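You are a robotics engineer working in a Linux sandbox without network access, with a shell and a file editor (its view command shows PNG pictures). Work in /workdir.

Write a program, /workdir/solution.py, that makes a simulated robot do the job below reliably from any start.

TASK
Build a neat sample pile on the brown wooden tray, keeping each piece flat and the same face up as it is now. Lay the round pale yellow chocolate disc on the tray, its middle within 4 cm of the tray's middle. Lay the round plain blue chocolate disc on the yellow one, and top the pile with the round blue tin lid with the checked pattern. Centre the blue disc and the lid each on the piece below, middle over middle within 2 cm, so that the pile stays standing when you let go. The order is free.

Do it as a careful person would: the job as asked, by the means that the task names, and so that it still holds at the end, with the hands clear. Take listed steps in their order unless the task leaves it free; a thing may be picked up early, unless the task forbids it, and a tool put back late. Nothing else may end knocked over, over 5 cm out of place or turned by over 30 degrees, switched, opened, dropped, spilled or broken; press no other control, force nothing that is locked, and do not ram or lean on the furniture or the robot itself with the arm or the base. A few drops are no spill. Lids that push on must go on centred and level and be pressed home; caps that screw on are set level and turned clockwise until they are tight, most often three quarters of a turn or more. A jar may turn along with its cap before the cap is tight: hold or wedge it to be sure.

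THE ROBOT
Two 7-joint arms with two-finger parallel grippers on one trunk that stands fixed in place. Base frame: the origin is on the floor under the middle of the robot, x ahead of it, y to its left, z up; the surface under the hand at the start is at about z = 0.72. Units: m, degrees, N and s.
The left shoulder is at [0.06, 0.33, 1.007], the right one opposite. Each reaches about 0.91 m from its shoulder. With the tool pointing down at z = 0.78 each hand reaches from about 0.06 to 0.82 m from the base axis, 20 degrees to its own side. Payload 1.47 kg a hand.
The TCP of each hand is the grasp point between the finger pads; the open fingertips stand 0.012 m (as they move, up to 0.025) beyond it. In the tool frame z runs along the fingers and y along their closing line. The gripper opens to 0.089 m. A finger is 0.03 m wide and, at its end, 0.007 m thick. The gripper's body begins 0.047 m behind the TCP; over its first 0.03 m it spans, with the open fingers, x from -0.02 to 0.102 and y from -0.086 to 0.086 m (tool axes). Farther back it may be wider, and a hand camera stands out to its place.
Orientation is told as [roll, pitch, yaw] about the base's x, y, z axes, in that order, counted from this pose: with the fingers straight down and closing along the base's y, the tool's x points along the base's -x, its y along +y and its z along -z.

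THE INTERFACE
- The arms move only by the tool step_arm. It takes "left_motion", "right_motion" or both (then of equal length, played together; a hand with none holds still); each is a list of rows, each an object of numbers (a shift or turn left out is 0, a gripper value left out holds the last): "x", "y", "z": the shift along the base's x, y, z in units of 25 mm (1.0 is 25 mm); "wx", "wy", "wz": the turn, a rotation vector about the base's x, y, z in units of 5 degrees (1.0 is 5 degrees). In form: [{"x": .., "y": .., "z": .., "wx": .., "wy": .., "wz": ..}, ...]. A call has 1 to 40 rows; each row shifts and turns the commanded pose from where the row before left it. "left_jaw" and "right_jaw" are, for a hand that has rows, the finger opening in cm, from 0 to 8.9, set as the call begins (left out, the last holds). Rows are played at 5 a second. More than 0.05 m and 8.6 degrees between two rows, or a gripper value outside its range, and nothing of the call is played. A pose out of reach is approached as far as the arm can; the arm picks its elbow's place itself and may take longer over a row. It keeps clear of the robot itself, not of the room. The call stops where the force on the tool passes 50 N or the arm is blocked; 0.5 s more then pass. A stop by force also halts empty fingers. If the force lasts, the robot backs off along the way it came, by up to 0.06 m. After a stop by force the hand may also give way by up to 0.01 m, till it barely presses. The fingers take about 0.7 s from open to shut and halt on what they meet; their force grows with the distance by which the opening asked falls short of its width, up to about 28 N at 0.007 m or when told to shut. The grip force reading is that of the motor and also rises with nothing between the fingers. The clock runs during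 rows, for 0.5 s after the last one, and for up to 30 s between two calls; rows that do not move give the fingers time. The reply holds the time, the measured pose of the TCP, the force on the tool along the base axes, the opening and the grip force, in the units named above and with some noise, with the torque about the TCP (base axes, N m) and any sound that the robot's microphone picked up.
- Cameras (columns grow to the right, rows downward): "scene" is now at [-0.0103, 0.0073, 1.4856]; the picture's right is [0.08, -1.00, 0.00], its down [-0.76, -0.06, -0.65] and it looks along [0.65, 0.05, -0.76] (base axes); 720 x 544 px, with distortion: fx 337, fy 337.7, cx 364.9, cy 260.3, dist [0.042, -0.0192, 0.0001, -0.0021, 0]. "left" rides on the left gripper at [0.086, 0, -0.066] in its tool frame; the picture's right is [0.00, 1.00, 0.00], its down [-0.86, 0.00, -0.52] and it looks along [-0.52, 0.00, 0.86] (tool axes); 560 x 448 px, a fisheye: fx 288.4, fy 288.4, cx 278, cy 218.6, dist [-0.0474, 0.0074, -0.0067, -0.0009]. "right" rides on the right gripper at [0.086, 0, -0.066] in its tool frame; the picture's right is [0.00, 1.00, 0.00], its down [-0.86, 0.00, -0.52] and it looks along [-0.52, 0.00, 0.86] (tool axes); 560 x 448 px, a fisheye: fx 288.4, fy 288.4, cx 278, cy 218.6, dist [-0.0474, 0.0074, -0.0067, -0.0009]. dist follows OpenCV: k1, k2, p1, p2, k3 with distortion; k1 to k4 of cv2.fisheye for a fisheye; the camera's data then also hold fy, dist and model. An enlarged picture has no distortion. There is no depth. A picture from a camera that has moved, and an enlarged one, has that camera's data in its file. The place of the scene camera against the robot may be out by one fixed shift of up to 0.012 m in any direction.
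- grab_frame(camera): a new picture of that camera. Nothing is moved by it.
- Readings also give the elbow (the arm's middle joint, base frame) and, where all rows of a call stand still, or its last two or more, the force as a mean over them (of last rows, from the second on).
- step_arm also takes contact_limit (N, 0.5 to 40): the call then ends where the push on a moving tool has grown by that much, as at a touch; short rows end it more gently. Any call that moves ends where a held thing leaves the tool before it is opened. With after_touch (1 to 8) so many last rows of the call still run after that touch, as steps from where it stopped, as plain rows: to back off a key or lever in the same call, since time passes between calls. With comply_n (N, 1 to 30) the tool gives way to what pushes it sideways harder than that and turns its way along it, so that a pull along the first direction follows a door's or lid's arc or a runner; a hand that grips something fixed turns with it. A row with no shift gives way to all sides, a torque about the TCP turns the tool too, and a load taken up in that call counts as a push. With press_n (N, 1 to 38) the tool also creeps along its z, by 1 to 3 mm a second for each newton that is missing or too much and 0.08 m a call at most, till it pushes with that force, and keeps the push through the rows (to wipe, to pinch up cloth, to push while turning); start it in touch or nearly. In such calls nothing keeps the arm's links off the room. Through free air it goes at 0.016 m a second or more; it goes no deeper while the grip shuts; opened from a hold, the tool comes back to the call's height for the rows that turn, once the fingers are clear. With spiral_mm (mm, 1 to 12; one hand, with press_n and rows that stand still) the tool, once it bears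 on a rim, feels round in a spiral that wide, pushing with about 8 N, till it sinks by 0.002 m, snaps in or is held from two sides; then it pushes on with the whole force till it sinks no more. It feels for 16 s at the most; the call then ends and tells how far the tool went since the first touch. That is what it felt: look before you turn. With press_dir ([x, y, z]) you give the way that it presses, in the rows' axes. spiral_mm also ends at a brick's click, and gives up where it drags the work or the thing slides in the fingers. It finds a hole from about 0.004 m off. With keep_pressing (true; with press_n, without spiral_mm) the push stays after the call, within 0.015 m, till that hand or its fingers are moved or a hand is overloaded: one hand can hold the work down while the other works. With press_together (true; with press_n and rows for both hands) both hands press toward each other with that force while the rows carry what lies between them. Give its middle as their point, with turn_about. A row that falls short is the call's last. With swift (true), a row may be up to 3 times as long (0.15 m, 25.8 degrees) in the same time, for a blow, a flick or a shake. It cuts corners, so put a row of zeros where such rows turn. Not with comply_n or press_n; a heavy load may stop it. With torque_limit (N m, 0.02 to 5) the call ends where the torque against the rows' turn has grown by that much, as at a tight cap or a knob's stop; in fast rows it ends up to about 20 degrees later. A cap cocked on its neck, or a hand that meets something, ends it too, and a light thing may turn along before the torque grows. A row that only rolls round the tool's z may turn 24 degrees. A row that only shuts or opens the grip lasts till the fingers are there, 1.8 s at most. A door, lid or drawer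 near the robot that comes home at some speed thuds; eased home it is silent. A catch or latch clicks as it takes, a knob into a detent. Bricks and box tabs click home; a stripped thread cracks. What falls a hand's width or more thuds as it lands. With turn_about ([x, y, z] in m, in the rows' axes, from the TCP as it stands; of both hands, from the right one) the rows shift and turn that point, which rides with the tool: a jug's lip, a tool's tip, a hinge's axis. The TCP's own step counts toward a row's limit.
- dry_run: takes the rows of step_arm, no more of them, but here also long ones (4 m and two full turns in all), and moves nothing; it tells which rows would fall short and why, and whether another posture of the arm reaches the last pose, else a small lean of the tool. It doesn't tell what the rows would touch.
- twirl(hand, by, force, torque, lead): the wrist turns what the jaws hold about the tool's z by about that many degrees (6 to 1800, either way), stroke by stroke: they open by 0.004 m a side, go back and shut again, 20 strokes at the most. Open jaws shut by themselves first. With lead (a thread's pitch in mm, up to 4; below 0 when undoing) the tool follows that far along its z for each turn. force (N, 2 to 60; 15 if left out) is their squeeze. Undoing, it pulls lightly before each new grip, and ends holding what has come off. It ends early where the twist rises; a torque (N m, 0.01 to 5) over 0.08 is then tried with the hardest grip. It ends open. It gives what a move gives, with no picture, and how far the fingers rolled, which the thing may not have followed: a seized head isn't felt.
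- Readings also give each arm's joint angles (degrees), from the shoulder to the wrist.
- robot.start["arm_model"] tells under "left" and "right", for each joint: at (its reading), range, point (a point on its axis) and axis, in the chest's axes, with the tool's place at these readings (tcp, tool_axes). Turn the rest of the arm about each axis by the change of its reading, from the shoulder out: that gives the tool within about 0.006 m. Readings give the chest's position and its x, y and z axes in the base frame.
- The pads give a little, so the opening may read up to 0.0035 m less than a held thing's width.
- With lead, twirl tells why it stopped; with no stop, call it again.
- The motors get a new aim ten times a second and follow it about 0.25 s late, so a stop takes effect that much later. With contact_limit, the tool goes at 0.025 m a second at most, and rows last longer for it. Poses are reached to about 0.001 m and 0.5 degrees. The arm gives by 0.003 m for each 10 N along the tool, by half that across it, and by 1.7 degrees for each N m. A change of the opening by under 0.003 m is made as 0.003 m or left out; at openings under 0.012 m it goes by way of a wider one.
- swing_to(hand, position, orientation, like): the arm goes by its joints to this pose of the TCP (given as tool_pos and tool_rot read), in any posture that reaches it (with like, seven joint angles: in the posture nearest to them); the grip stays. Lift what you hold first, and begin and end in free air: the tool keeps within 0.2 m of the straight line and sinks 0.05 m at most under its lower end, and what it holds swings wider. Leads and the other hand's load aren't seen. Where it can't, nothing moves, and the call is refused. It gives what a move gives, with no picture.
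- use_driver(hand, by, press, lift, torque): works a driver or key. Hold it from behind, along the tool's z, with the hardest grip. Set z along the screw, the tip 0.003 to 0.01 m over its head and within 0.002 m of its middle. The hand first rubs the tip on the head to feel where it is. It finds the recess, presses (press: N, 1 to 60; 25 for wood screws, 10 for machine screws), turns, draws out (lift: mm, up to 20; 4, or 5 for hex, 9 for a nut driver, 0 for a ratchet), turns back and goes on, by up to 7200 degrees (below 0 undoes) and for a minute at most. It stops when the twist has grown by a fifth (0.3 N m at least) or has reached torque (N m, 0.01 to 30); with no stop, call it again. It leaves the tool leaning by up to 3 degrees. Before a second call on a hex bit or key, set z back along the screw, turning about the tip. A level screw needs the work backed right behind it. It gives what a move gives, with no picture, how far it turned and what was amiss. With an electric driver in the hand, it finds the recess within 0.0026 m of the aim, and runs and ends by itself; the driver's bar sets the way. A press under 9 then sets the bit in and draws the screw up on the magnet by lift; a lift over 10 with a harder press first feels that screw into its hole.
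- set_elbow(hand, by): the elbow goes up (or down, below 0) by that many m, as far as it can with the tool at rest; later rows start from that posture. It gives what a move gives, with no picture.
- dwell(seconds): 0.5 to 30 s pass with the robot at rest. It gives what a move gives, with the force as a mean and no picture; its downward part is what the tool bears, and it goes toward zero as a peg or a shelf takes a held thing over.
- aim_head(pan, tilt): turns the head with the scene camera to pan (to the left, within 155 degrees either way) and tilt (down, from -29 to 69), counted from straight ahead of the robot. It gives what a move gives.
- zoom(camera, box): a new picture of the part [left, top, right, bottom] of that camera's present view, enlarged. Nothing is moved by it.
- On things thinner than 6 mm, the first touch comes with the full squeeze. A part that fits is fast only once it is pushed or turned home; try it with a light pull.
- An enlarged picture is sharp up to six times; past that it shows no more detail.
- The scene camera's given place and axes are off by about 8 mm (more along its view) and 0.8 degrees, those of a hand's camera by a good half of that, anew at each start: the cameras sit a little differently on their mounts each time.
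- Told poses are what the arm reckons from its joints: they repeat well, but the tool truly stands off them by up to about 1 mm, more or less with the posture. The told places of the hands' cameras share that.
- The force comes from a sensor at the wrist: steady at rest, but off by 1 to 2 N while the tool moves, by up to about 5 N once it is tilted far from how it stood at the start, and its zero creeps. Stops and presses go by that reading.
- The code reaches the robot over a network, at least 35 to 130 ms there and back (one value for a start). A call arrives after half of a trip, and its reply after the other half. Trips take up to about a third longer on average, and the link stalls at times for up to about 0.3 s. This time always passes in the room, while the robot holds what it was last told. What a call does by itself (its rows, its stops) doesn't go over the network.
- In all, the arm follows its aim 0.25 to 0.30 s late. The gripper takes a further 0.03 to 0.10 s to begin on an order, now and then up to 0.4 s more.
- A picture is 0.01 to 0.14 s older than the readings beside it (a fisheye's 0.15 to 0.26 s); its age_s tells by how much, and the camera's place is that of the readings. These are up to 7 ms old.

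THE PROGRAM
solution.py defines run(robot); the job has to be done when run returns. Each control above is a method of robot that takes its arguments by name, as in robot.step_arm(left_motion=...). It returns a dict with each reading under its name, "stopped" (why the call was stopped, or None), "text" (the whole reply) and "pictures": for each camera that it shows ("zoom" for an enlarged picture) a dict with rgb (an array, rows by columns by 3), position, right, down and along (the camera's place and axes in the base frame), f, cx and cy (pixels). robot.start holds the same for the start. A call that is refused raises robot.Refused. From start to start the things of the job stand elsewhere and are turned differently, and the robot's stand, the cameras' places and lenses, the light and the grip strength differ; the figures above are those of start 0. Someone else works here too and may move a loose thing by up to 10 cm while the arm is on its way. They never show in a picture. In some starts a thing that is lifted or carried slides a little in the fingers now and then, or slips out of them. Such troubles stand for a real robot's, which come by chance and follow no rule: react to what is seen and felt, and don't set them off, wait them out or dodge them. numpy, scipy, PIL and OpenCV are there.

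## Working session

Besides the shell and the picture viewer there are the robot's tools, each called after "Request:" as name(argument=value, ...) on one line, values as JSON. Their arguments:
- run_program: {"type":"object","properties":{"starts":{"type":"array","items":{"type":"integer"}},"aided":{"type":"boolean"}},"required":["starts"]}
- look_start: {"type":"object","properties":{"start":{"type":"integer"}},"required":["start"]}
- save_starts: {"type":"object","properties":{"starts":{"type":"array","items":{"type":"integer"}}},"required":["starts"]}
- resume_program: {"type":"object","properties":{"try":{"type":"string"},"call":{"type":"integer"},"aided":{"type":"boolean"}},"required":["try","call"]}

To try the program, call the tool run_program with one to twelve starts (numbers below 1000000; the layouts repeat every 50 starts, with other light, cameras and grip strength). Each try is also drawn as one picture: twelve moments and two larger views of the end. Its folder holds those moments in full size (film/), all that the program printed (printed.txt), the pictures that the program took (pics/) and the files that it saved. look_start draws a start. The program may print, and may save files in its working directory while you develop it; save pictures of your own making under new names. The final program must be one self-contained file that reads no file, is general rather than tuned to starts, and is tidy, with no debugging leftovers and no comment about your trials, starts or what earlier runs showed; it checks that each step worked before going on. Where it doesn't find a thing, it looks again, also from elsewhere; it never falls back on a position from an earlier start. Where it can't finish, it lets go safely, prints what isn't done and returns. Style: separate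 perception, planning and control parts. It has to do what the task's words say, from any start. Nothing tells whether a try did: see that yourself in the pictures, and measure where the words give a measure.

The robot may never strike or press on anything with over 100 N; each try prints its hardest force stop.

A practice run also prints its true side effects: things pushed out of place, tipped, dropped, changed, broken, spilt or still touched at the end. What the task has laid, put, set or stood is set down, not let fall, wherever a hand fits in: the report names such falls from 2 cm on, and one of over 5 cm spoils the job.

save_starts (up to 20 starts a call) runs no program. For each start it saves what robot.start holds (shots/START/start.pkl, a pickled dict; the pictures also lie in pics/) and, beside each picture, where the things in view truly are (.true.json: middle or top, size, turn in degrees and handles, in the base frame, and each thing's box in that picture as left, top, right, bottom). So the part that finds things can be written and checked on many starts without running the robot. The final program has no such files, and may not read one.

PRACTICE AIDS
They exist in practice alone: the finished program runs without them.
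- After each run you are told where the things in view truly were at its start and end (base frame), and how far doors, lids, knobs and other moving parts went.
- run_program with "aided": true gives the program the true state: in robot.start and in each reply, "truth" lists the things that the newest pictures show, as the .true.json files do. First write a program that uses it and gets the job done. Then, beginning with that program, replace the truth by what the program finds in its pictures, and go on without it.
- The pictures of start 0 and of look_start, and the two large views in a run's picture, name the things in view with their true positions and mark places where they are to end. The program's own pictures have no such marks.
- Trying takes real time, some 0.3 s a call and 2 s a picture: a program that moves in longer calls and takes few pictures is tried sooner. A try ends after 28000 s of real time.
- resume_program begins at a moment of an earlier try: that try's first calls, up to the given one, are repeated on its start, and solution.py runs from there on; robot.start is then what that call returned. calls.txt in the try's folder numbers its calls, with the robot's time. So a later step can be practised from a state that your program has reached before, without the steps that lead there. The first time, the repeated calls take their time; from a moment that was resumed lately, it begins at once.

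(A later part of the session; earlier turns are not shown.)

```bash
cd /workdir && cat src/a_head.py src/b_perc.py
```

```text
"""Pile the yellow disc, the blue disc and the checked tin lid on the wooden tray.

The head camera finds the things roughly; a hand camera, calibrated on the
hand's own fingers, finds them exactly.  Each piece is pinched by its rim,
carried level, and lowered until it touches.  For a tray far away the hand leans
outward, by the same angle when it takes a piece as when it sets it down.  A piece
that no single hand can both take and deliver is passed on by way of the table.
"""
from dataclasses import dataclass

import cv2
import numpy as np
from scipy.ndimage import distance_transform_edt, map_coordinates
from scipy.optimize import least_squares
from scipy.spatial.transform import Rotation

# =============================================================================
# The things and the robot (metres and degrees)
# =============================================================================


@dataclass(frozen=True)
class Piece:
    name: str
    width: float         # between the fingers
    seen_radius: float   # of the outline in a picture
    seen_depth: float    # of the side wall that shows in the piece's own colour
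    levels: tuple        # at which it may lie; the last is its place in the pile


YELLOW = Piece("yellow disc", 0.073, 0.0365, 0.008, (0, 1))
BLUE = Piece("blue disc", 0.073, 0.0360, 0.008, (0, 1, 2))
LID = Piece("tin lid", 0.087, 0.0426, 0.0, (0, 1, 3))
PILE = (YELLOW, BLUE, LID)
THICKNESS = 0.010
LID_HOLLOW = 0.006       # how far the lid's skirt comes down over a disc

TABLE_Z = 0.72
TRAY_HALF = np.array([0.135, 0.085])
TRAY_FLOOR = TABLE_Z + 0.009
TRAY_RIM = TABLE_Z + 0.017
LEVEL_Z = (TABLE_Z, TRAY_FLOOR, TRAY_FLOOR + THICKNESS, TRAY_FLOOR + 2 * THICKNESS - LID_HOLLOW)
WORK_CENTRE, WORK_HALF = np.array([0.65, 0.0]), np.array([0.42, 0.80])

SHOULDERS = {"left": np.array([0.06, 0.33, 1.007]), "right": np.array([0.06, -0.33, 1.007])}
OUTWARD = {"left": 1.0, "right": -1.0}
OPEN = 0.089
FINGER_HALF = 0.015
CAMERA_IN_TOOL = np.array([0.086, 0.0, -0.066])
CAMERA_LEAN = 31.0
UP = np.array([0.0, 0.0, 1.0])


class Setback(Exception):
    """A step did not work out; the job is looked at anew."""


@dataclass
class Place:
    xy: np.ndarray
    level: int = 0        # on the table, on the tray, second or third in the pile
    rise: float = 0.0     # of the middle, when the piece lies askew with one side on a ledge
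    uphill: float = 0.0   # heading towards that ledge

    @property
    def z(self):
        """Height of the middle of the underside of a piece that lies here."""
        return LEVEL_Z[self.level] + self.rise

    @property
    def top(self):
        return at_height(self.xy, self.z + THICKNESS)


@dataclass
class Tray:
    xy: np.ndarray
    yaw: float
    doubt: float = 0.0   # how far from xy the middle may lie, by the picture


@dataclass
class Pose:
    position: np.ndarray
    axes: np.ndarray     # the tool's x, y and z as columns

    def point(self, in_tool):
        return self.position + np.asarray(in_tool) @ self.axes.T

    def in_tool(self, point):
        return (np.asarray(point) - self.position) @ self.axes

    def shifted(self, by):
        return Pose(self.position + by, self.axes)


def norm(v):
    return float(np.linalg.norm(v))


def direction(heading):
    """Level unit vector at a heading."""
    return np.array([np.cos(np.radians(heading)), np.sin(np.radians(heading)), 0.0])


def heading_of(vector):
    return float(np.degrees(np.arctan2(vector[1], vector[0])))


def grid(centre, half, step):
    """Points (rows along x, columns along y) that cover a rectangle."""
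    counts = np.round(np.broadcast_to(half, 2) / step).astype(int)
    xs, ys = (c + step * np.arange(-n, n + 1) for c, n in zip(centre, counts))
    return np.stack(np.meshgrid(xs, ys, indexing="ij"), -1)


def at_height(xy, z):
    xy = np.asarray(xy, float)
    return np.concatenate([xy, np.broadcast_to(z, xy.shape[:-1])[..., None]], -1)


def tray_overhang(tray, xy):
    """Distance of points outside the tray's outline (below 0 inside)."""
    along, across = direction(tray.yaw)[:2], direction(tray.yaw + 90)[:2]
    corner = 0.02
    q = np.abs(np.stack([(xy - tray.xy) @ along, (xy - tray.xy) @ across], -1)) - TRAY_HALF + corner
    return np.linalg.norm(np.maximum(q, 0), axis=-1) + np.minimum(q.max(-1), 0) - corner


def fingertip(opening):
    """How far the fingertips stand beyond the TCP; they advance as the jaws shut."""
    return float(np.interp(opening, [0.060, 0.073, 0.080, 0.089], [0.0212, 0.0181, 0.0156, 0.0123]))


# =============================================================================
# Perception
# =============================================================================


class View:
    """A picture with its camera, and what of it is not hidden by the hand."""

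    def __init__(self, picture, mount_error=np.zeros(6)):
        self.picture = picture
        self.rgb = cv2.GaussianBlur(np.asarray(picture["rgb"], np.float32), (0, 0), 0.7)
        self.set_mount_error(mount_error)
        self.hsv = cv2.cvtColor(self.rgb / 255, cv2.COLOR_RGB2HSV)
        self.clear = np.ones(self.rgb.shape[:2], np.uint8)
        if picture.get("model") == "fisheye":
            rows, columns = np.indices(self.clear.shape)
            self.clear[np.hypot(columns - picture["cx"], rows - picture["cy"]) > 0.97 * picture["f"]] = 0
        self.table_hsv = self._table_colour()

    def set_mount_error(self, error):
        """Move the camera by a shift and a turn, both in its own axes."""
        told = np.array([self.picture[k] for k in ("right", "down", "along")], float).T
        self.position = np.asarray(self.picture["position"], float) + told @ error[:3]
        self.axes = told @ Rotation.from_rotvec(error[3:]).as_matrix()

    def project(self, points):
        p = self.picture
        x, y, z = np.moveaxis((points - self.position) @ self.axes, -1, 0)
        k = p.get("dist", np.zeros(5))
        if p.get("model") == "fisheye":
            r = np.maximum(np.hypot(x, y), 1e-9)
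            t = np.minimum(np.arctan2(r, z), 1.35)
            scale = t * np.polyval([k[3], k[2], k[1], k[0], 1], t * t) / r
            a, b = x * scale, y * scale
        else:
            a, b = (np.clip(v / np.maximum(z, 1e-6), -1.5, 1.5) for v in (x, y))
            r2 = a * a + b * b
            scale = np.polyval([k[4], k[1], k[0], 1], r2)
            a, b = (a * scale + 2 * k[2] * a * b + k[3] * (r2 + 2 * a * a),
                    b * scale + 2 * k[3] * a * b + k[2] * (r2 + 2 * b * b))
        return np.stack([p["f"] * a + p["cx"], p.get("fy", p["f"]) * b + p["cy"]], -1)

    def read(self, image, points):
        """An image's values where the points show, and which points do show."""
        pixels = self.project(points)
        return read_pixels(image, pixels), read_pixels(self.clear, pixels, order=0) > 0

    def pixel_size(self, point):
        return norm(point - self.position) / self.picture["f"]

    def hide(self, points):
        hull = cv2.convexHull(np.round(self.project(points)).astype(np.int32).reshape(-1, 2))
        cv2.fillConvexPoly(self.clear, hull, 0)
        cv2.polylines(self.clear, [hull], True, 0, 5)

    def hide_hand(self, pose, opening):
        def box(*spans):
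            axes = [np.linspace(a, b, 4) for a, b in spans]
            return pose.point(np.stack(np.meshgrid(*axes), -1).reshape(-1, 3))

        tip = fingertip(opening)
        for side in (1, -1):
            inner = side * opening / 2
            self.hide(box((-0.016, 0.016), (inner, inner + side * 0.009), (tip - 0.045, tip)))
            self.hide(box((-0.016, 0.018), (inner, inner + side * 0.042), (-0.07, tip - 0.030)))
        for y in np.arange(-0.06, 0.06, 0.02):
            self.hide(box((0.0, 0.036), (y, y + 0.02), (-0.07, -0.047)))

    def _table_colour(self):
        hue, saturation, value = np.moveaxis(self.hsv, -1, 0)
        wood = (hue > 32) & (hue < 50) & (saturation > 0.45) & (value > 0.3)
        if wood.sum() < 500:
            return np.array([39.0, 0.65, 0.8])
        return np.median(self.hsv[wood & (value > 0.75 * np.percentile(value[wood], 85))], axis=0)

    def relative_colour(self):
        """Hue, saturation and brightness against the table's, which cancels the light."""
        hue, saturation, value = np.moveaxis(self.hsv, -1, 0)
        return hue - self.table_hsv[0], saturation / self.table_hsv[1], value / self.table_hsv[2]


def read_pixels(image, pixels, order=1):
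    return map_coordinates(image, [pixels[..., 1], pixels[..., 0]], order=order, mode="constant")


def table_mask(view):
    hue, saturation, value = view.relative_colour()
    return (np.abs(hue) < 7) & (saturation > 0.72) & (value > 0.66)


def glare_mask(view):
    hue, saturation, value = view.relative_colour()
    return ((hue > -30) & (hue < 25) | (saturation < 0.1)) & (saturation <= 0.8) & (value > 0.92)


def tray_mask(view):
    hue, saturation, value = view.relative_colour()
    return (hue > -28) & (hue < -2.5) & (saturation > 0.2) & (value > 0.22) & (value < 0.78)


def piece_mask(view, piece):
    red, green, blue = np.moveaxis(view.rgb, -1, 0)
    hue, saturation, value = view.relative_colour()
    if piece is YELLOW:
        return (hue > 3) & (hue < 70) & (saturation < 0.7) & (value > 0.6) & (green - blue > 16)
    return (blue - red > 3) & (green > red) & (value > 0.3)


def outline_image(view, piece):
    """An image that steps up from a piece to what lies around it."""
    red, green, blue = np.moveaxis(view.rgb, -1, 0)
    if piece is YELLOW:
        return 1.5 * (red - green) / (red + 15)
    return (red - blue) / (red + blue + 30)


def edge_offsets(steps, offsets):
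    """For each row of steps across an edge: where the edge lies, and its strength."""
    peak = steps.max(1, keepdims=True)
    near = np.abs(np.arange(len(offsets)) - steps.argmax(1)[:, None]) <= 8
    weights = np.maximum(steps - 0.6 * peak, 0) * near + 1e-9
    return weights @ offsets / weights.sum(1), peak[:, 0]


def robust_fit(misfit, prior, start):
    """Least squares in which far-off measurements lose their say and the prior keeps it."""
    def residuals(state):
        errors = misfit(state)
        return np.r_[errors / np.sqrt(1 + errors ** 2 / 4), prior(state)]

    return least_squares(residuals, start, x_scale=0.001).x


# ---- The hand camera's mount, from the outline of the open fingers ----------


def finger_outline():
    """Points on the fingers' outline in the tool frame, with a step along it and one out of it."""
    points, along, outward = [], [], []
    for s in (1, -1):
        for start, end, out, count in (
                ((0.011, s * 0.04477, 0.0124), (-0.011, s * 0.04477, 0.0124), (0, -s, 1), 10),
                ((-0.0156, s * 0.04477, 0.008), (-0.0156, s * 0.04492, -0.026), (-1, -s, 0), 12),
                ((0.015, s * 0.05175, 0.009), (0.015, s * 0.05175, -0.003), (0, s, 0), 8),
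                ((0.0142, s * 0.048, 0.0123), (0.0142, s * 0.050, 0.0123), (0, 0, 1), 3)):
            points += list(np.linspace(start, end, count))
            along += [np.subtract(end, start) * 0.05] * count
            outward += [np.multiply(out, 0.001)] * count
    return np.array(points), np.array(along), np.array(outward)


def find_mount_error(picture, pose):
    """The camera's error (shift, turn) that puts the open fingers where they show, or None."""
    view = View(picture)
    points, along, outward = finger_outline()
    brightness = view.rgb.max(2)

    def pixels(error, step=0.0):
        view.set_mount_error(error)
        return view.project(pose.point(points + step))

    def normals(error):
        tangent = pixels(error, along) - pixels(error)
        normal = tangent[:, ::-1] * [1, -1] / np.linalg.norm(tangent, axis=1, keepdims=True)
        return normal * np.sign(np.sum((pixels(error, outward) - pixels(error)) * normal, 1, keepdims=True))

    def step_out(at, normal, gap):
        dark_inside = read_pixels(brightness, at - 2.5 * normal) < 75
        return dark_inside * (read_pixels(brightness, at + gap * normal) - read_pixels(brightness, at - gap * normal))

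    def misfit(error):
        return np.sum((pixels(error) - seen) * normal, 1)[found]

    error = np.zeros(6)
    seen, normal, found = pixels(error), normals(error), np.ones(len(points), bool)
    shifts = grid((0, 0), 36, 1.0).reshape(-1, 1, 2)
    for finger in (points[:, 1] > 0, points[:, 1] < 0):
        score = np.clip(step_out(seen[finger] + shifts, normal[finger], 2.0), -20, 50).sum(1)
        seen[finger] += shifts[score.argmax()]
    for span in (0, 4.0, 2.5, 2.0):
        if span:
            offsets, normal, at = np.arange(-span, span + 0.1, 0.25), normals(error), pixels(error)
            offset, strength = edge_offsets(
                step_out(at[:, None] + offsets[:, None] * normal[:, None], normal[:, None], 1.25), offsets)
            seen, found = at + offset[:, None] * normal, strength > 25
        error = robust_fit(lambda e: misfit(e) / (0.5 if span else 30), lambda e: e / 0.004 * (1 if span else 0.02), error)
    return error if np.sum(np.abs(misfit(error)) < 0.9) >= 0.85 * len(points) else None


# ---- Round pieces -----------------------------------------------------------

RAYS = np.array([direction(a) for a in range(0, 360, 4)])


def tipped(tilt):
    """Axes of a face that is turned out of level about x and y (radians)."""
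    return Rotation.from_rotvec([tilt[0], tilt[1], 0.0]).as_matrix()


def rim_points(view, piece, top, axes=np.eye(3)):
    """Where a piece's outline runs: along its top, or its foot where the side faces the camera.

    Gives the points, the outward direction at each, and their depth under the top.
    """
    rays = RAYS @ axes.T
    points = top[..., None, :] + piece.seen_radius * rays
    depths = 0.001 + piece.seen_depth * (np.sum((view.position - points) * rays, -1) > 0)
    return points - depths[..., None] * axes[:, 2], rays, depths


def rim_steps(view, piece, image, points, rays, gap):
    """The step of the outline image across the rim at these points, and where it shows."""
    inside, inside_shows = view.read(image, points - gap * rays)
    outside, outside_shows = view.read(image, points + gap * rays)
    step, shows = outside - inside, inside_shows & outside_shows
    if piece is YELLOW:
        step = np.maximum(step, -step * 1.5)   # glare on the table is paler still
    return step * shows, shows


def fit_rim(view, piece, image, top, top_doubt, level):
    """Fit the middle of the top, level or askew, to the rim.  Also gives the shares of it that show and that fit."""
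    pixel = view.pixel_size(top)
    tolerance = max(0.0011, 0.6 * pixel)
    state = np.r_[top, 0.0, 0.0]
    for span in (3.0, 2.0, 1.5) if level else (8.0, 5.0, 3.0, 1.5):
        offsets = np.arange(-span * tolerance, span * tolerance, 0.25 * pixel)
        rim, rays, depths = rim_points(view, piece, state[:3], tipped(state[3:]))
        steps, shows = rim_steps(view, piece, image, rim[:, None] + offsets[:, None] * rays[:, None],
                                 rays[:, None], 1.5 * pixel)
        offset, strength = edge_offsets(steps, offsets)
        shows = shows.all(1)
        found = shows & (strength > 0.06)
        sights = (rim + offset[:, None] * rays - view.position)[found]

        def misfit(s):
            axes = tipped(s[3:])
            eye, along = (view.position - s[:3]) @ axes, sights @ axes
            edge = eye - along * ((eye[2] + depths[found]) / along[:, 2])[:, None]
            return np.linalg.norm(edge[:, :2], axis=1) - piece.seen_radius

        def prior(s):
            return np.r_[(s[2] - top[2]) / top_doubt, s[3:] / (0.001 if level else 0.15)]

        if found.sum() < 12:
            return top, 0.0, 0.0
        state = robust_fit(lambda s: misfit(s) / (0.6 * tolerance), prior, state)
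    return state[:3], shows.mean(), np.sum(np.abs(misfit(state)) < tolerance) / shows.sum()


def face_matches(view, piece, colour, xy, top):
    """Whether the face inside a fitted rim has the piece's look."""
    spots = grid(xy, piece.seen_radius, 0.0015)
    face = np.linalg.norm(spots - xy, axis=-1) < 0.88 * piece.seen_radius
    coloured, shows = view.read(colour, at_height(spots, top))
    coloured, shows = (coloured > 0.5) & face & shows, face & shows
    if shows.sum() < 0.3 * face.sum():
        return False
    share = coloured.sum() / shows.sum()
    if piece is YELLOW:
        return share > 0.7
    red, blue = (view.read(view.rgb[..., channel], at_height(spots, top))[0] for channel in (0, 2))
    window = np.ones((7, 7), np.uint8)
    swing = np.maximum(cv2.morphologyEx(red, cv2.MORPH_BLACKHAT, window), cv2.morphologyEx(red, cv2.MORPH_TOPHAT, window))
    inner = cv2.erode(coloured.astype(np.uint8), np.ones((5, 5), np.uint8)) > 0
    checked = np.sum(inner & (swing > 0.11 * blue)) / max(inner.sum(), 1)
    if piece is LID:
        return share > 0.8 and checked > 0.08
    saturation = view.read(view.hsv[..., 1], at_height(spots, top))[0]
    return checked < 0.08 and np.sum(coloured & (saturation > 0.22)) > 0.25 * shows.sum()


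def find_top(view, piece, centre, half, heights, top_doubt=0.0013, least_shown=0.5):
    """The middle (x, y, z) of the top of a piece in a rectangle, near one of these heights, or None."""
    colour, image = piece_mask(view, piece).astype(np.float32), outline_image(view, piece)
    step = 0.003
    spots = grid(centre, np.add(half, piece.seen_radius), step)
    coloured, shows = view.read(colour, at_height(spots, np.mean(heights)))
    size = 2 * int(piece.seen_radius / step) + 1
    disc = cv2.getStructuringElement(cv2.MORPH_ELLIPSE, (size, size)).astype(np.float32)
    share = cv2.filter2D((coloured * shows).astype(np.float32), -1, disc / disc.sum(), borderType=cv2.BORDER_CONSTANT)
    around = cv2.blur((coloured * shows).astype(np.float32), (2 * size, 2 * size))
    promise = np.where(share > 0.2, share - around, 0)

    best, best_fit = None, 0.6
    for _ in range(6):
        if promise.max() <= 0.08:
            break
        seed = spots.reshape(-1, 2)[promise.argmax()]
        promise[np.linalg.norm(spots - seed, axis=-1) < 0.025] = 0
        gap = max(0.0025, 1.2 * view.pixel_size(at_height(seed, heights[0])))
        guesses = np.concatenate([at_height(grid(seed, 0.021, 0.003).reshape(-1, 2), z) for z in heights])
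        steps = rim_steps(view, piece, image, rim_points(view, piece, guesses)[0], RAYS, gap)[0]
        guess = guesses[np.clip(steps, 0, 0.3).mean(1).argmax()]
        top, shown, fit = fit_rim(view, piece, image, guess, top_doubt, level=True)
        if fit < 0.88:
            askew = fit_rim(view, piece, image, guess, top_doubt, level=False)
            if askew[2] > max(fit + 0.12, 0.75):
                top, shown, fit = askew[0], askew[1], askew[2] - 0.12
        if (shown >= least_shown and fit > best_fit and np.all(np.abs(top[:2] - centre) <= np.add(half, 0.005))
                and face_matches(view, piece, colour, top[:2], top[2])):
            best, best_fit = top, fit
    return best


def resting_place(piece, top, tray, others):
    """How a piece rests whose top is seen here: flat, or askew on the tray's rim or on another piece."""
    xy, radius = top[:2], piece.width / 2
    outside = tray_overhang(tray, xy) + 0.002
    outward = [tray_overhang(tray, xy + 0.001 * step) + 0.002 - outside for step in np.eye(2)]
    ledges = [(abs(outside), TRAY_RIM, outward)]
    ledges += [(norm(place.xy - xy) - other.width / 2, place.top[2], place.xy - xy) for other, place in others.items()]
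    level = int(outside < 0)
    options = [Place(xy, flat) for flat in piece.levels if abs(outside) > radius - 0.006]
    for gap, height, towards in ledges:
        if 0 <= gap < radius + 0.002 and height > LEVEL_Z[level]:
            rise = radius * np.sin(np.arctan2(height - LEVEL_Z[level], radius + gap))
            options.append(Place(xy, level, rise, heading_of(towards)))
    return min(options, key=lambda place: abs(place.top[2] - top[2]))


def find_piece(view, piece, near, half, tray, others, least_shown=0.5):
    """The place of a piece that lies within a rectangle, or None."""
    top = find_top(view, piece, near, half, [LEVEL_Z[level] + THICKNESS for level in piece.levels], least_shown=least_shown)
    return None if top is None else resting_place(piece, top, tray, others)


# ---- The tray and the free table --------------------------------------------


def find_tray(view, centre, half, known=None):
    """The tray that best explains the brown in a rectangle, or None.

    Where the picture leaves a choice, the tray stays nearest to the known one.
    """
    evidence = tray_mask(view).astype(np.float32) - table_mask(view)
    evidence -= 0.3 * (evidence == 0) * glare_mask(view) * ~piece_mask(view, YELLOW)

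    def best_match(centre, half, step, yaws):
        spots = grid(centre, np.add(half, 0.18), step)
        brown, shows = view.read(evidence, at_height(spots, TRAY_RIM - 0.003))
        brown = (brown * shows).astype(np.float32)
        scores = []
        for yaw in yaws:
            overhang = tray_overhang(Tray(np.zeros(2), yaw), grid((0, 0), 0.18, step))
            shape = np.clip(0.5 - overhang / step, 0, 1)
            if known is None:
                shape = 1.5 * shape - 0.5 * (overhang < 0.02)   # no brown just outside
            scores.append(cv2.matchTemplate(brown, shape.astype(np.float32), cv2.TM_CCORR) * step ** 2)
        scores, margin = np.array(scores), round(0.18 / step)
        middles = spots[margin:-margin, margin:-margin]
        close = (scores > scores.max() - 0.0004).any(0)
        if known is not None:
            scores -= 0.003 * np.linalg.norm(middles - known.xy, axis=-1)
        turn, row, column = np.unravel_index(scores.argmax(), scores.shape)
        xy = middles[row, column]
        tray = Tray(xy, yaws[turn], np.linalg.norm(middles[close] - xy, axis=-1).max())
        overhang = tray_overhang(tray, spots)
        return tray, brown[overhang < 0], brown[(overhang > 0.008) & (overhang < 0.035) & shows]

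    rough = best_match(centre, half, 0.006, np.arange(0, 180, 6.0))[0]
    tray, inside, border = best_match(rough.xy, 0.012, 0.002, rough.yaw + np.arange(-5, 6.0))
    tray.doubt = max(tray.doubt, rough.doubt - 0.006)
    brown, bare = np.mean(inside > 0.5), np.mean(inside < -0.5)
    if known is not None:
        return tray if brown > 0.08 and bare < 0.15 * brown else None
    return tray if brown > 0.5 and bare < 0.1 and np.sum(border < 0) > 0.55 * len(border) else None


class Floorplan:
    """Which spots of the table top are taken, as a view shows it."""

    STEP = 0.004

    def __init__(self, view, centre, half):
        self.spots = grid(centre, half, self.STEP)
        bare, shows = view.read((table_mask(view) | glare_mask(view)).astype(np.float32), at_height(self.spots, TABLE_Z))
        self.past_edge = np.maximum.accumulate((bare > 0.5) & shows, axis=0)   # from the robot's side
        taken = ((bare < 0.5) & shows).astype(np.uint8)
        self.mark(cv2.morphologyEx(taken, cv2.MORPH_OPEN, np.ones((3, 3), np.uint8)) > 0)

    def mark(self, taken):
        self.taken = taken
        self.distances = np.ones(taken.shape)
        if taken.any():
            self.distances = (distance_transform_edt(~taken) - distance_transform_edt(taken)) * self.STEP

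    def within(self, xy, radius):
        return np.linalg.norm(self.spots - xy, axis=-1) < radius

    def clearance(self, xy):
        """Distance from points to the nearest spot that is taken (below 0 on such spots)."""
        cells = (np.asarray(xy) - self.spots[0, 0]) / self.STEP
        return map_coordinates(self.distances, [cells[..., 0], cells[..., 1]], order=1, mode="nearest")


def map_table(view, tray, places):
    """What stands on the table apart from the tray and the pieces."""
    plan = Floorplan(view, WORK_CENTRE, WORK_HALF)
    loose = [plan.within(place.xy, 0.065) for place in places] + [tray_overhang(tray, plan.spots) < 0.025]
    plan.mark(plan.taken & ~np.any(loose, axis=0))
    return plan


def map_surroundings(view, piece, place, tray, others):
    """What could be in the way of fingers that come down round a piece."""
    plan = Floorplan(view, place.xy, 0.2)
    overhang = tray_overhang(tray, plan.spots)
    taken = plan.taken & plan.past_edge & ~plan.within(place.xy, piece.width / 2 + 0.008)
    if place.level > 0:
        taken &= overhang > 0.01
    if place.level < 2:
        taken |= (overhang < 0) & (overhang > -0.012)
    for other in others.values():
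        if other.top[2] > place.z + 0.002:
            taken |= plan.within(other.xy, YELLOW.width / 2)
    plan.mark(taken)
    return plan
```

```bash
cd /workdir && cat src/c_plan.py
```

```text
# =============================================================================
# Planning
# =============================================================================

LEANS = range(0, 55, 5)
STRETCH = (0.23, 0.630, 0.642)   # shoulder to wrist: least, at ease, most
TIP_GAP = 0.0008                 # between shut fingertips and the underside of the piece
CARRY_Z = TRAY_RIM + 0.015       # of the underside of a carried piece
GOOD_ENOUGH = {YELLOW: 0.88, BLUE: 0.5, LID: 0.32}   # shares of the miss that the task allows
RING_RADIUS, RING_Z, RING_LEAN, PARK_HEADING = 0.45, 1.05, 10.0, 55.0


@dataclass
class Move:
    """One hand takes a piece to a spot; the piece is then on the pile, or on its way there."""
    piece: Piece
    side: str
    lean: float
    heading: float   # of the hand as it takes the piece
    goal: Place
    onto_pile: bool


def attitude(heading, lean):
    """Tool axes with the camera on the far side and the fingers leaning outward."""
    ahead, angle = direction(heading), np.radians(lean)
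    x, z = np.cos(angle) * ahead + np.sin(angle) * UP, np.sin(angle) * ahead - np.cos(angle) * UP
    return np.column_stack([x, np.cross(z, x), z])


def bearing(side, xy):
    """Heading and level distance of a point from a shoulder."""
    reach = xy[:2] - SHOULDERS[side][:2]
    return heading_of(reach), norm(reach)


def ring_pose(side, heading):
    """A pose on the arc, above everything on the table, along which an empty hand travels."""
    xy = (SHOULDERS[side] + RING_RADIUS * direction(heading))[:2]
    return Pose(at_height(xy, RING_Z), attitude(heading, RING_LEAN))


def lookout_pose(side, inward):
    """A high pose with the camera looking straight down on the table."""
    heading = -OUTWARD[side] * inward
    return Pose(at_height((SHOULDERS[side] + 0.56 * direction(heading))[:2], RING_Z), attitude(heading, 35))


def hover_z(goal):
    """Height of the underside of a piece that is carried over its goal."""
    return max(CARRY_Z, goal.z + 0.018)


def lowest_corner(opening):
    """The fingertips' near corner in the tool frame; it is their lowest point when the hand leans."""
    return np.array([-FINGER_HALF, 0.0, fingertip(opening)])


def grip_pose(piece, place, heading, lean):
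    """The pose in which the shut pads cover as much as they can of the rim at its widest."""
    behind = min(FINGER_HALF, 0.0012 / np.tan(np.radians(max(lean, 1))))
    axes = attitude(heading, lean)
    corner = at_height(place.xy, place.z + TIP_GAP) - behind * direction(heading)
    return Pose(corner - axes @ lowest_corner(piece.width - 0.002), axes)


def look_pose(point, heading, lean, distance):
    """A pose from which the camera sees a point clear of the fingers, from as near upright as can be."""
    slant = np.radians(lean - CAMERA_LEAN + np.clip(CAMERA_LEAN - lean, 3, 15))
    axes = attitude(heading, lean)
    camera = point + distance * (np.cos(slant) * UP - np.sin(slant) * direction(heading))
    return Pose(camera - axes @ CAMERA_IN_TOOL, axes)


def stretch(side, pose):
    """Distance from the shoulder to the wrist joint."""
    reach = pose.point([0, 0, -0.247]) - SHOULDERS[side]
    along = reach @ pose.axes[:, 2]
    return np.hypot(along, norm(reach - along * pose.axes[:, 2]) - 0.076)


def strain(side, piece, place, lean, turn=0.0):
    """How hard it is for a hand to hold a piece at a place: 0 at ease, infinite out of reach."""
    heading, distance = bearing(side, place.xy)
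    least, easy, most = STRETCH
    length = stretch(side, grip_pose(piece, place, heading + turn, lean))
    if not least <= length <= most or distance < 0.27 + 0.0035 * lean or heading * OUTWARD[side] < -62:
        return np.inf
    return 1000 * max(0.0, length - easy)


def run_up(piece, lean):
    """How far behind its grip pose a hand comes down so as to slide round a piece that barely fits."""
    if OPEN - piece.width > 0.008:
        return 0.0
    return 0.016 + min(FINGER_HALF, THICKNESS / np.tan(np.radians(max(lean, 1))))


def approach_opening(piece):
    return min(OPEN, piece.width + 0.010)


def pile_spot(tray):
    """Where the pile goes: the tray's middle, or a little short of it when that is at arm's length."""
    heading, distance = min((bearing(side, tray.xy) for side in SHOULDERS), key=lambda b: b[1])
    short = np.interp(distance, [0.79, 0.83, 0.865, 0.875], [0.0, 0.018, 0.022, 0.031])
    return Place(tray.xy - short * direction(heading)[:2], 1)


class World:
    """What is known of the things on the table."""

    def __init__(self):
        self.tray = None
        self.places = {}
        self.floorplan = None
        self.surroundings = {}   # of the pieces that were seen from close by
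        self.failed_grips = []   # where, and with which heading

    def others(self, piece):
        return {other: place for other, place in self.places.items() if other is not piece}

    def sight(self, view, piece, near, half, least_shown=0.5):
        """Take a piece's place from a view.  False if it doesn't show there."""
        place = find_piece(view, piece, near, half, self.tray, self.others(piece), least_shown)
        if place is not None:
            self.places[piece] = place
        return place is not None

    def goal(self, piece):
        level = PILE.index(piece) + 1
        return pile_spot(self.tray) if piece is YELLOW else Place(self.places[PILE[level - 2]].xy, level)

    def miss(self, piece):
        """How far a piece lies from where the task wants it, as a share of what the task allows."""
        place, level = self.places.get(piece), PILE.index(piece) + 1
        if place is None or place.level != level or place.rise:
            return np.inf
        if piece is YELLOW:
            return norm(place.xy - self.tray.xy) / 0.04
        return norm(place.xy - self.places[PILE[level - 2]].xy) / 0.02

    def undone(self):
        """The pieces from the lowest one that is not yet well placed on up."""
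        for index, piece in enumerate(PILE):
            if self.miss(piece) > GOOD_ENOUGH[piece]:
                return PILE[index:]
        return ()

    def in_the_way(self, piece):
        """The topmost later piece that lies on this one or on its goal, or None."""
        here, goal = self.places[piece], self.goal(piece)
        found = [other for other in PILE[PILE.index(piece) + 1:] if other in self.places
                 and (norm(self.places[other].xy - goal.xy) < 0.10 and self.places[other].level > 0
                      or norm(self.places[other].xy - here.xy) < 0.08 and self.places[other].z > here.z + 0.002)]
        return max(found, key=lambda other: self.places[other].z, default=None)

    def hindrance(self, piece, heading, lean):
        """What speaks against a grip: a like one that failed, jaws not across a slope, things under the fingers."""
        place, ahead, aside = self.places[piece], direction(heading)[:2], direction(heading + 90)[:2]
        xy = place.xy
        cost = 60 * sum(norm(xy - where) < 0.012 and abs(heading - tried) < 15 for where, tried in self.failed_grips)
        if place.rise:
            cost += 150 * abs(aside @ direction(place.uphill)[:2])
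        elif piece in self.surroundings:
            half = approach_opening(piece) / 2 + 0.007
            footprint = [xy + along * ahead + across * aside for across in (half, -half)
                         for along in np.linspace(-0.02 - run_up(piece, lean), 0.018, 6)]
            cost += 6000 * np.clip(0.012 - self.surroundings[piece].clearance(footprint).min(), 0, 0.024)
        return cost

    def bare_spots(self, piece):
        """Places on the table with room for a piece and the fingers, and what each lacks of ample room."""
        spots = grid((0.56, 0.0), (0.18, 0.42), 0.03).reshape(-1, 2)
        gaps = [self.floorplan.clearance(spots), tray_overhang(self.tray, spots)]
        gaps += [np.linalg.norm(spots - place.xy, axis=-1) - LID.width / 2 for place in self.others(piece).values()]
        return [(Place(xy), max(0.0, 0.13 - gap)) for xy, gap in zip(spots, np.min(gaps, axis=0)) if gap > 0.075]


def plan_grips(piece, place, hindrance=None):
    """Cost, hand, lean and heading of each way to take a piece; an upright, straight hand grips best."""
    grips = []
    for side in SHOULDERS:
        straight, distance = bearing(side, place.xy)
        for lean in LEANS:
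            cost, turn = min((0.5 * abs(turn) + strain(side, piece, place, lean, turn)
                              + (hindrance(piece, straight + turn, lean) if hindrance else 0), turn)
                             for turn in (range(-80, 81, 10) if hindrance else (0,)))
            if np.isfinite(cost):
                grips.append((cost + lean + 10 * distance, side, lean, straight + turn))
    return grips


def best_move(piece, grips, goal, onto_pile):
    """Cost and move for the easiest of these grips that can also deliver the piece."""
    options = [(cost + strain(side, piece, goal, lean), Move(piece, side, lean, heading, goal, onto_pile))
               for cost, side, lean, heading in grips]
    return min(options, key=lambda option: option[0], default=(np.inf, None))


def plan_to_pile(world, piece):
    """The next move that brings a piece to the pile: directly, or by way of the table, where it is laid flat."""
    start, goal = world.places[piece], world.goal(piece)
    grips = plan_grips(piece, start, world.hindrance)
    cost, best = (np.inf, None) if start.rise else best_move(piece, grips, goal, True)
    least = min((grip[0] for grip in grips), default=np.inf) + min((g[2] for g in plan_grips(piece, goal)), default=np.inf)
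    for spot, lack in world.bare_spots(piece):
        detour = 20 + 300 * lack + 10 * norm(spot.xy - start.xy)
        if detour + least < cost:
            first, move = best_move(piece, grips, spot, False)
            total = detour + first + best_move(piece, plan_grips(piece, spot), goal, True)[0]
            if total < cost:
                cost, best = total, move
    if not np.isfinite(cost):
        raise Setback(f"no hand can bring the {piece.name} to the pile")
    return best


def plan_aside(world, piece):
    """A move that takes a piece to a bare spot of the table."""
    start, cost, best = world.places[piece], np.inf, None
    grips = plan_grips(piece, start, world.hindrance)
    for spot, lack in world.bare_spots(piece):
        effort, move = best_move(piece, grips, spot, False)
        effort += 300 * lack + 30 * norm(spot.xy - start.xy)
        if effort < cost:
            cost, best = effort, move
    if best is None:
        raise Setback(f"there is no room to lay the {piece.name} aside")
    return best


def plan_move(world):
    """The next move of the job, or None when the pile is complete."""
    for piece in world.undone()[:1]:
        blocker = world.in_the_way(piece)
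        return plan_aside(world, blocker) if blocker else plan_to_pile(world, piece)
    return None


def plan_route(world, side, piece, start, end):
    """Points of a bow from start to end that keeps a carried piece away from what is on the table."""
    along = np.linspace(0, 1, max(3, int(norm(end - start) / 0.03)))[:, None]
    across = (end - start)[::-1] * [1, -1]
    routes = [start + along * (end - start) + bow * 4 * along * (1 - along) * across
              for bow in (0, 0.1, -0.1, 0.2, -0.2, 0.3, -0.3)]

    def cost(route):
        reach = np.linalg.norm(route - SHOULDERS[side][:2], axis=1)
        beyond = max(reach.max() - reach[[0, -1]].max(), min(reach[[0, -1]].min(), 0.45) - reach.min())
        near = np.maximum(0, 0.18 - world.floorplan.clearance(route))
        for place in world.others(piece).values():
            near += (place.level == 0) * np.maximum(0, 0.10 - np.linalg.norm(route - place.xy, axis=1))
        return np.linalg.norm(np.diff(route, axis=0), axis=1).sum() + 100 * np.mean(near ** 2) + 20 * beyond

    return min(routes, key=cost)
```

```bash
cd /workdir && cat src/d_ctrl.py
```

```text
# =============================================================================
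# Control
# =============================================================================

FAST, CARRYING, GENTLE, FEELING = 0.04, 0.018, 0.005, 0.001   # shift in one row
TOOL_AT_ZERO = np.diag([-1.0, 1.0, -1.0])
ROW_KEYS = ("x", "y", "z", "wx", "wy", "wz")
REST = dict.fromkeys(ROW_KEYS, 0.0)


class Hand:
    """One arm with its gripper and camera."""

    def __init__(self, robot, side):
        self.robot, self.side = robot, side
        self.readings = robot.start
        self.mount_error = None
        self.load = None   # the piece between the fingers

    @property
    def pose(self):
        turn = Rotation.from_euler("xyz", self.readings[f"{self.side}_tool_rot"], degrees=True)
        return Pose(np.array(self.readings[f"{self.side}_tool_pos"], float), turn.as_matrix() @ TOOL_AT_ZERO)

    @property
    def opening(self):
        return self.readings[f"{self.side}_opening"]

    @property
    def tip_z(self):
        return self.pose.point(lowest_corner(self.opening))[2]

    def play(self, rows, **options):
        """Play rows; gives the reason of a stop, or None."""
        for first in range(0, len(rows), 40):
            self.readings = self.robot.step_arm(**{f"{self.side}_motion": rows[first:first + 40]}, **options)
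            if self.readings["stopped"]:
                return self.readings["stopped"]
        return None

    def rows_through(self, poses, pace, ease=True):
        """Rows from the present pose through these, starting and ending slowly."""
        steps, last = [], self.pose
        for pose in poses:
            turn = Rotation.from_matrix(pose.axes @ last.axes.T).as_rotvec(degrees=True)
            step = np.r_[(pose.position - last.position) / 0.025, turn / 5]
            count = int(np.ceil(max(norm(pose.position - last.position) / pace, norm(turn) / min(7, 250 * pace + 1), 1)))
            steps += [step / count] * count
            last = pose
        if ease:
            steps = [0.4 * steps[0], 0.6 * steps[0]] + steps[1:]
            steps = steps[:-1] + [0.6 * steps[-1], 0.3 * steps[-1], 0.1 * steps[-1], np.zeros(6)]
        return [dict(zip(ROW_KEYS, map(float, step))) for step in steps]

    def move(self, poses, pace, within=0.01):
        """Go through poses in free air, and check the arrival and the load."""
        stopped = self.play(self.rows_through(poses, pace))
        self.check_load()
        if stopped:
            raise Setback(f"the {self.side} hand was stopped: {stopped}")
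        if norm(self.pose.position - poses[-1].position) > within:
            raise Setback(f"the {self.side} hand fell short of its aim")

    def shift(self, by, pace, within=0.01):
        self.move([self.pose.shifted(by)], pace, within)

    def feel_down(self, pose):
        """Sink towards a pose; True if something was touched on the way."""
        return bool(self.play(self.rows_through([pose], FEELING, ease=False), contact_limit=2.5))

    def set_jaw(self, opening):
        self.play([REST] * 4, **{f"{self.side}_jaw": round(100 * opening, 1)})

    def holds(self, piece):
        return piece.width - 0.0065 < self.opening < piece.width + 0.002

    def grip(self, piece):
        self.set_jaw(piece.width - 0.011)
        self.load = piece if self.holds(piece) else None
        return self.load is not None

    def release(self):
        self.load = None
        self.set_jaw(OPEN)

    def check_load(self):
        if self.load is not None and self.readings["stopped"]:
            self.play([REST] * 3)
        if self.load is not None and not self.holds(self.load):
            piece, self.load = self.load, None
            raise Setback(f"the {piece.name} slipped out of the {self.side} hand")

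    def travel(self, pose):
        """Take the empty hand to a pose: directly if that is near, else up and over."""
        if norm(pose.position[:2] - self.pose.position[:2]) < 0.16 and self.pose.position[2] < RING_Z - 0.05:
            return self.move([pose], FAST / 2, within=0.05)
        start, end = (bearing(self.side, p.position)[0] for p in (self.pose, pose))
        arc = [ring_pose(self.side, heading) for heading in np.linspace(start, end, 2 + int(abs(end - start) / 14))]
        rise = self.pose.shifted(max(0.0, TABLE_Z + 0.14 - self.tip_z) * UP)
        above = pose.shifted(max(0.0, TABLE_Z + 0.16 - pose.position[2]) * UP)
        self.move([rise] + arc, FAST, within=0.08)
        if abs(self.readings[f"{self.side}_joint angles"][2]) > 100:
            self.swing_to_ring(end)
        if norm(pose.position - self.pose.position) > 0.005 or norm(pose.axes - self.pose.axes) > 0.05:
            self.move([above, pose], FAST, within=0.05)

    def swing_to_ring(self, heading):
        """Go to the ring by the joints, into the posture that leaves each of them the most room."""
        pose = ring_pose(self.side, heading)
        angles = Rotation.from_matrix(pose.axes @ TOOL_AT_ZERO).as_euler("xyz", degrees=True)
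        posture = [-OUTWARD[self.side] * float(heading), -15.0, 0.0, 125.0, 0.0, 60.0, 0.0]
        self.readings = self.robot.swing_to(hand=self.side, position=pose.position.tolist(),
                                            orientation=angles.tolist(), like=posture)

    def park(self):
        """Wait on the hand's own side, out of the pictures and of the other hand's way."""
        heading = OUTWARD[self.side] * PARK_HEADING
        if self.pose.axes[:2, 0] @ direction(bearing(self.side, self.pose.position)[0])[:2] < 0:
            self.shift(max(0.0, RING_Z + 0.03 - self.pose.position[2]) * UP, FAST, within=0.05)
            self.swing_to_ring(heading)
        elif norm(self.pose.position - ring_pose(self.side, heading).position) > 0.02:
            self.travel(ring_pose(self.side, heading))

    def picture(self):
        return self.robot.grab_frame(camera=self.side)["pictures"][self.side]

    def calibrate(self):
        """Once: show the open fingers to the hand's camera against the bright table."""
        for inward in (20, 33, 7, -10):
            if self.mount_error is None:
                self.travel(lookout_pose(self.side, inward))
                self.mount_error = find_mount_error(self.picture(), self.pose)
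        if self.mount_error is None:
            self.mount_error = np.zeros(6)

    def look(self):
        view = View(self.picture(), self.mount_error)
        view.hide_hand(self.pose, self.opening)
        return view


class Job:
    """Looks, plans one move, makes it, checks it, and so on until the pile stands."""

    def __init__(self, robot):
        self.robot = robot
        self.hands = {side: Hand(robot, side) for side in SHOULDERS}
        self.world = World()

    def hand(self, side):
        """One hand to work with, its camera calibrated; the other is taken out of its way."""
        for other in self.hands.values():
            if other.side != side:
                other.park()
        self.hands[side].calibrate()
        return self.hands[side]

    # ---- Looking ------------------------------------------------------------

    def overviews(self):
        """Views of the whole table: from the head at several angles, then from the hands."""
        for pan, tilt in ((0, 52), (-22, 55), (22, 55)):
            self.robot.aim_head(pan=pan, tilt=tilt)
            yield View(self.robot.grab_frame(camera="scene")["pictures"]["scene"])
        for side in self.hands:
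            hand = self.hand(side)
            for inward in (0, 30):
                hand.travel(lookout_pose(side, inward))
                yield hand.look()

    def survey(self):
        """Find everything anew.  A piece that lay under another and doesn't show is taken to lie there still."""
        for hand in self.hands.values():
            hand.park()
        world, tray, seen, first_view = self.world, None, {}, None
        for view in self.overviews():
            first_view = first_view or view
            tray = tray or find_tray(view, WORK_CENTRE, WORK_HALF)
            for piece in PILE:
                if piece not in seen:
                    top = find_top(view, piece, WORK_CENTRE, WORK_HALF, [TABLE_Z + THICKNESS], 0.0003)
                    if top is not None:
                        seen[piece] = Place(top[:2])
            on_tray = [p for p in seen if tray and tray_overhang(tray, seen[p].xy) < 0.03]
            covered = [p for p in world.places if p not in seen and on_tray and world.places[p].level > 0]
            if tray and len(seen) + len(covered) == len(PILE):
                break
        else:
            missing = ["tray"] * (tray is None) + [p.name for p in PILE if p not in seen and p not in covered]
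            raise Setback("not found: " + ", ".join(missing))

        world.floorplan, world.surroundings = map_table(first_view, tray, seen.values()), {}
        world.places = {p: seen.get(p) or world.places[p] for p in PILE}
        self.inspect_tray(tray.xy)

    def inspect_tray(self, near):
        """Measure the tray, and the pieces that show on it, with a hand's camera."""
        world = self.world
        side = min(SHOULDERS, key=lambda s: bearing(s, near)[1])
        hand, heading = self.hand(side), bearing(side, near)[0]
        for lean, distance in ((30, 0.27), (40, 0.33), (20, 0.24)):
            hand.travel(look_pose(at_height(near, TRAY_FLOOR), heading, lean, distance))
            view = hand.look()
            tray = find_tray(view, near, 0.13)
            if tray is not None and tray.doubt < 0.012:
                break
        else:
            raise Setback("the tray does not show from close by")
        before, world.tray = world.tray, tray
        for piece in PILE:
            if not world.sight(view, piece, tray.xy, 0.18) and before is not None and world.places[piece].level > 0:
                world.places[piece] = carried_along(world.places[piece], before, tray)

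    def look_at(self, hand, piece, heading, lean, distance):
        """Measure a piece and its surroundings from above.  False if it doesn't show."""
        world, place = self.world, self.world.places[piece]
        hand.travel(look_pose(place.top, heading, lean, distance))
        view = hand.look()
        if not world.sight(view, piece, place.xy, 0.16):
            return False
        world.surroundings[piece] = map_surroundings(view, piece, world.places[piece], world.tray, world.others(piece))
        return True

    def locate(self, hand, piece, lean):
        """Find a piece from close by, or else from higher up."""
        heading = bearing(hand.side, self.world.places[piece].xy)[0]
        if not any(self.look_at(hand, piece, heading, lean, distance) for distance in (0.19, 0.28)):
            raise Setback(f"the {piece.name} is not where it was seen")

    # ---- Taking a piece -----------------------------------------------------

    def take(self, hand, move):
        """Grip a piece and lift it.  Gives where its underside's middle is in the tool, or None."""
        piece, planned = move.piece, self.world.places[move.piece]
        if not self.look_at(hand, piece, move.heading, move.lean, 0.155):
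            return None
        if norm(self.world.places[piece].top - planned.top) > 0.008:
            return None
        gripped = self.straddle(hand, piece, move.heading, move.lean) and hand.grip(piece)
        place = self.world.places[piece]
        if not gripped:
            self.world.failed_grips.append((place.xy, move.heading))
            hand.release()
            hand.shift(0.03 * UP, CARRYING)
            return None
        self.world.surroundings.pop(piece)
        held = hand.pose.in_tool(at_height(place.xy, hand.tip_z - TIP_GAP)) * [1, 0, 1]
        hand.shift((hover_z(place) - place.z) * UP, GENTLE)
        return held

    def straddle(self, hand, piece, heading, lean):
        """Bring the fingers down on both sides of a piece, ready to shut.  False if they land on something."""
        place = self.world.places[piece]
        opening = approach_opening(piece)
        grip = grip_pose(piece, place, heading, lean)
        rise = grip.point(lowest_corner(opening))[2] - place.z   # of the open tips, in the grip pose
        floor = grip.shifted(-rise * UP - run_up(piece, lean) * direction(heading))
        hand.move([floor.shifted(0.03 * UP), floor.shifted(0.015 * UP)], 2 * GENTLE)
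        if opening < OPEN:
            hand.set_jaw(opening)
        touched = hand.feel_down(floor.shifted(-0.004 * UP))
        surface = hand.tip_z if touched else place.z + 0.001
        if surface > place.z + (0.006 if place.rise else 0.004):
            return False
        lift = (surface - place.z) * UP
        hand.move([floor.shifted(lift + rise * UP), grip.shifted(lift)], 0.003)

        for _ in range(3):
            top = find_top(hand.look(), piece, place.xy, 0.04, [place.top[2]], 0.0003, least_shown=0.3)
            if top is None:
                return False
            place.xy = top[:2]
            off = grip_pose(piece, place, heading, lean).shifted(lift).position - hand.pose.position
            ahead, aside = off @ direction(heading), off @ direction(heading + 90)
            if abs(aside) > 0.007:
                return False
            if abs(ahead) < 0.0015 + 0.004 * (lean == 0) and abs(off[2]) < 0.0008:
                return True
            hand.shift(ahead * direction(heading) + off[2] * UP, 0.002)
        return abs(ahead) < 0.004

    # ---- Setting it down ----------------------------------------------------

    def carry(self, hand, held, lean, heading, xy, end_heading, z):
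        """Carry the piece, level, to a point."""
        start = hand.pose.point(held)
        route = plan_route(self.world, hand.side, hand.load, start[:2], xy)
        turns = np.linspace(heading - bearing(hand.side, start)[0], end_heading - bearing(hand.side, xy)[0], len(route))
        heights = np.linspace(start[2], z, len(route))
        poses = []
        for point, turn, height in list(zip(route, turns, heights))[1:]:
            axes = attitude(bearing(hand.side, point)[0] + turn, lean)
            poses.append(Pose(at_height(point, height) - axes @ held, axes))
        hand.move(poses, CARRYING)

    def measure_held(self, hand, view, piece, held):
        """Where the piece now sits in the fingers; its picture is then left out of the view."""
        middle = hand.pose.point(held)
        top = find_top(view, piece, middle[:2], 0.02, [middle[2] + THICKNESS], 0.001, least_shown=0.3)
        if top is not None:
            held = hand.pose.in_tool(top - THICKNESS * UP) * [1, 0, 1]
        outline = hand.pose.point(held) + (piece.width / 2 + 0.001) * RAYS
        view.hide(np.r_[outline, outline + THICKNESS * UP])
        return held

    def sight_goal(self, view, piece):
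        """Update the tray or the piece below from a view.  False if it doesn't show."""
        world = self.world
        if piece is YELLOW:
            tray = find_tray(view, world.tray.xy, 0.12, known=world.tray)
            if tray is not None and norm(tray.xy - world.tray.xy) > 0.008 + tray.doubt / 2:
                world.tray = tray
            return tray is not None
        below = PILE[PILE.index(piece) - 1]
        before = world.places[below]
        if not world.sight(view, below, before.xy, 0.14, least_shown=0.4):
            return False
        if norm(world.places[below].top - before.top) > 0.008:
            raise Setback(f"the {below.name} has moved")
        return True

    def line_up(self, hand, piece, lean, heading, held, goal):
        """Carry a piece to just short of the pile and see where exactly it has to go."""
        for short in (0.085, 0.065, 0.11, 0.085):
            towards = bearing(hand.side, goal.xy)[0]
            self.carry(hand, held, lean, heading, goal.xy - short * direction(towards)[:2], towards, hover_z(goal))
            heading, view = towards, hand.look()
            held = self.measure_held(hand, view, piece, held)
            if self.sight_goal(view, piece):
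                before, goal = goal, self.world.goal(piece)
                if not np.isfinite(strain(hand.side, piece, goal, lean)):
                    raise Setback(f"the pile is out of the {hand.side} hand's reach")
                if norm(goal.xy - before.xy) < 0.012:
                    return heading, held, goal
        raise Setback(f"the goal of the {piece.name} does not show")

    def deliver(self, hand, move, held):
        """Carry a held piece to its goal and set it down; if it meets something too early, aim once more."""
        piece, heading, goal = move.piece, move.heading, move.goal
        for last_try in (False, False, True):
            if move.onto_pile:
                heading, held, goal = self.line_up(hand, piece, move.lean, heading, held, goal)
            towards = bearing(hand.side, goal.xy)[0]
            self.carry(hand, held, move.lean, heading, goal.xy, towards, hover_z(goal))
            heading, view = towards, hand.look()
            held = self.measure_held(hand, view, piece, held)
            if move.onto_pile and self.sight_goal(view, piece) and norm(self.world.goal(piece).xy - goal.xy) > 0.02:
                goal = self.world.goal(piece)
                continue
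            if self.lower(hand, piece, held, goal) < 0.004 or last_try or not move.onto_pile:
                return self.leave(hand, piece, goal)
            hand.shift((hover_z(goal) - hand.pose.point(held)[2]) * UP, GENTLE)
        raise Setback(f"the goal of the {piece.name} does not stay in place")

    def lower(self, hand, piece, held, goal):
        """Lower the piece until it rests.  Gives how much higher that is than it should be."""
        resting = hand.pose.shifted(at_height(goal.xy, goal.z) - hand.pose.point(held))
        hand.shift((resting.position - hand.pose.position) * [1, 1, 0], GENTLE)
        touched = hand.feel_down(resting.shifted(-0.007 * UP))
        hand.check_load()
        if not touched:
            hand.shift(0.025 * UP, GENTLE)
            raise Setback(f"the {piece.name} found nothing to rest on")
        return hand.pose.position[2] - resting.position[2]

    def leave(self, hand, piece, place):
        """Let go of a resting piece and lift the hand off it."""
        hand.release()
        self.world.places[piece] = place
        hand.shift(0.012 * UP, 0.003)
        hand.shift(0.02 * UP, CARRYING)

    def put_away(self, hand):
        """After a setback: set down what a hand still holds on bare table, and lift the hand clear."""
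        piece = hand.load
        if piece is not None:
            axes = hand.pose.axes
            heading, lean = heading_of(axes[:, 0]), np.degrees(np.arcsin(axes[2, 0]))
            upright = grip_pose(piece, Place(np.zeros(2)), heading, lean)
            held = upright.in_tool([0, 0, TABLE_Z])
            here = hand.pose.point(held)
            hand.shift(max(0.0, CARRY_Z - here[2]) * UP, GENTLE)
            spots = [(norm(spot.xy - here[:2]) + 5 * lack + strain(hand.side, piece, spot, lean), spot)
                     for spot, lack in self.world.bare_spots(piece)]
            cost, spot = min(spots, key=lambda s: s[0], default=(np.inf, None))
            if np.isfinite(cost):
                self.carry(hand, held, lean, heading, spot.xy, bearing(hand.side, spot.xy)[0], max(CARRY_Z, here[2]))
                self.lower(hand, piece, held, spot)
                self.leave(hand, piece, spot)

    def let_go(self, hand):
        """Open a hand without letting anything fall, and lift it clear."""
        if hand.load is not None:
            hand.feel_down(hand.pose.shifted((TABLE_Z - 0.005 - hand.tip_z) * UP))
        if hand.load is not None or hand.opening < OPEN - 0.001:
            hand.release()
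        if hand.tip_z < TABLE_Z + 0.06:
            hand.play(hand.rows_through([hand.pose.shifted(0.05 * UP)], GENTLE))

    # ---- The job ------------------------------------------------------------

    def make_move(self, move):
        """Look closely at the piece; if the plan then still holds for this hand, move it and see where it is."""
        hand, piece = self.hand(move.side), move.piece
        self.locate(hand, piece, move.lean)
        move = plan_move(self.world)
        if move is None or move.piece is not piece or move.side != hand.side:
            return
        held = self.take(hand, move)
        if held is not None:
            self.deliver(hand, move, held)
            self.locate(hand, piece, move.lean)
            if move.onto_pile:
                self.inspect_tray(self.world.tray.xy)

    def recover(self):
        for hand in self.hands.values():
            try:
                self.put_away(hand)
            except (Setback, self.robot.Refused) as setback:
                print("setback:", setback)
            self.let_go(hand)

    def run(self):
        surveyed, setbacks = False, 0
        for _ in range(40):
            try:
                if not surveyed:
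                    self.survey()
                    surveyed = True
                move = plan_move(self.world)
                if move is None:
                    break
                self.make_move(move)
            except (Setback, self.robot.Refused) as setback:
                print("setback:", setback)
                self.recover()
                surveyed, setbacks = False, setbacks + 1
                if setbacks == 10:
                    break
        for hand in self.hands.values():
            try:
                hand.park()
            except (Setback, self.robot.Refused) as setback:
                print("setback:", setback)
        undone = self.world.undone() if surveyed else PILE
        print("not done: " + ", ".join(p.name for p in undone) if undone else "the pile stands on the tray")


def carried_along(place, before, after):
    """Where a place on the tray has gone with the tray."""
    if norm(after.xy - before.xy) < 0.008:
        return place
    turn = np.radians((after.yaw - before.yaw + 90) % 180 - 90)
    spin = np.array([[np.cos(turn), -np.sin(turn)], [np.sin(turn), np.cos(turn)]])
    return Place(after.xy + spin @ (place.xy - before.xy), place.level)


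def run(robot):
    Job(robot).run()
```

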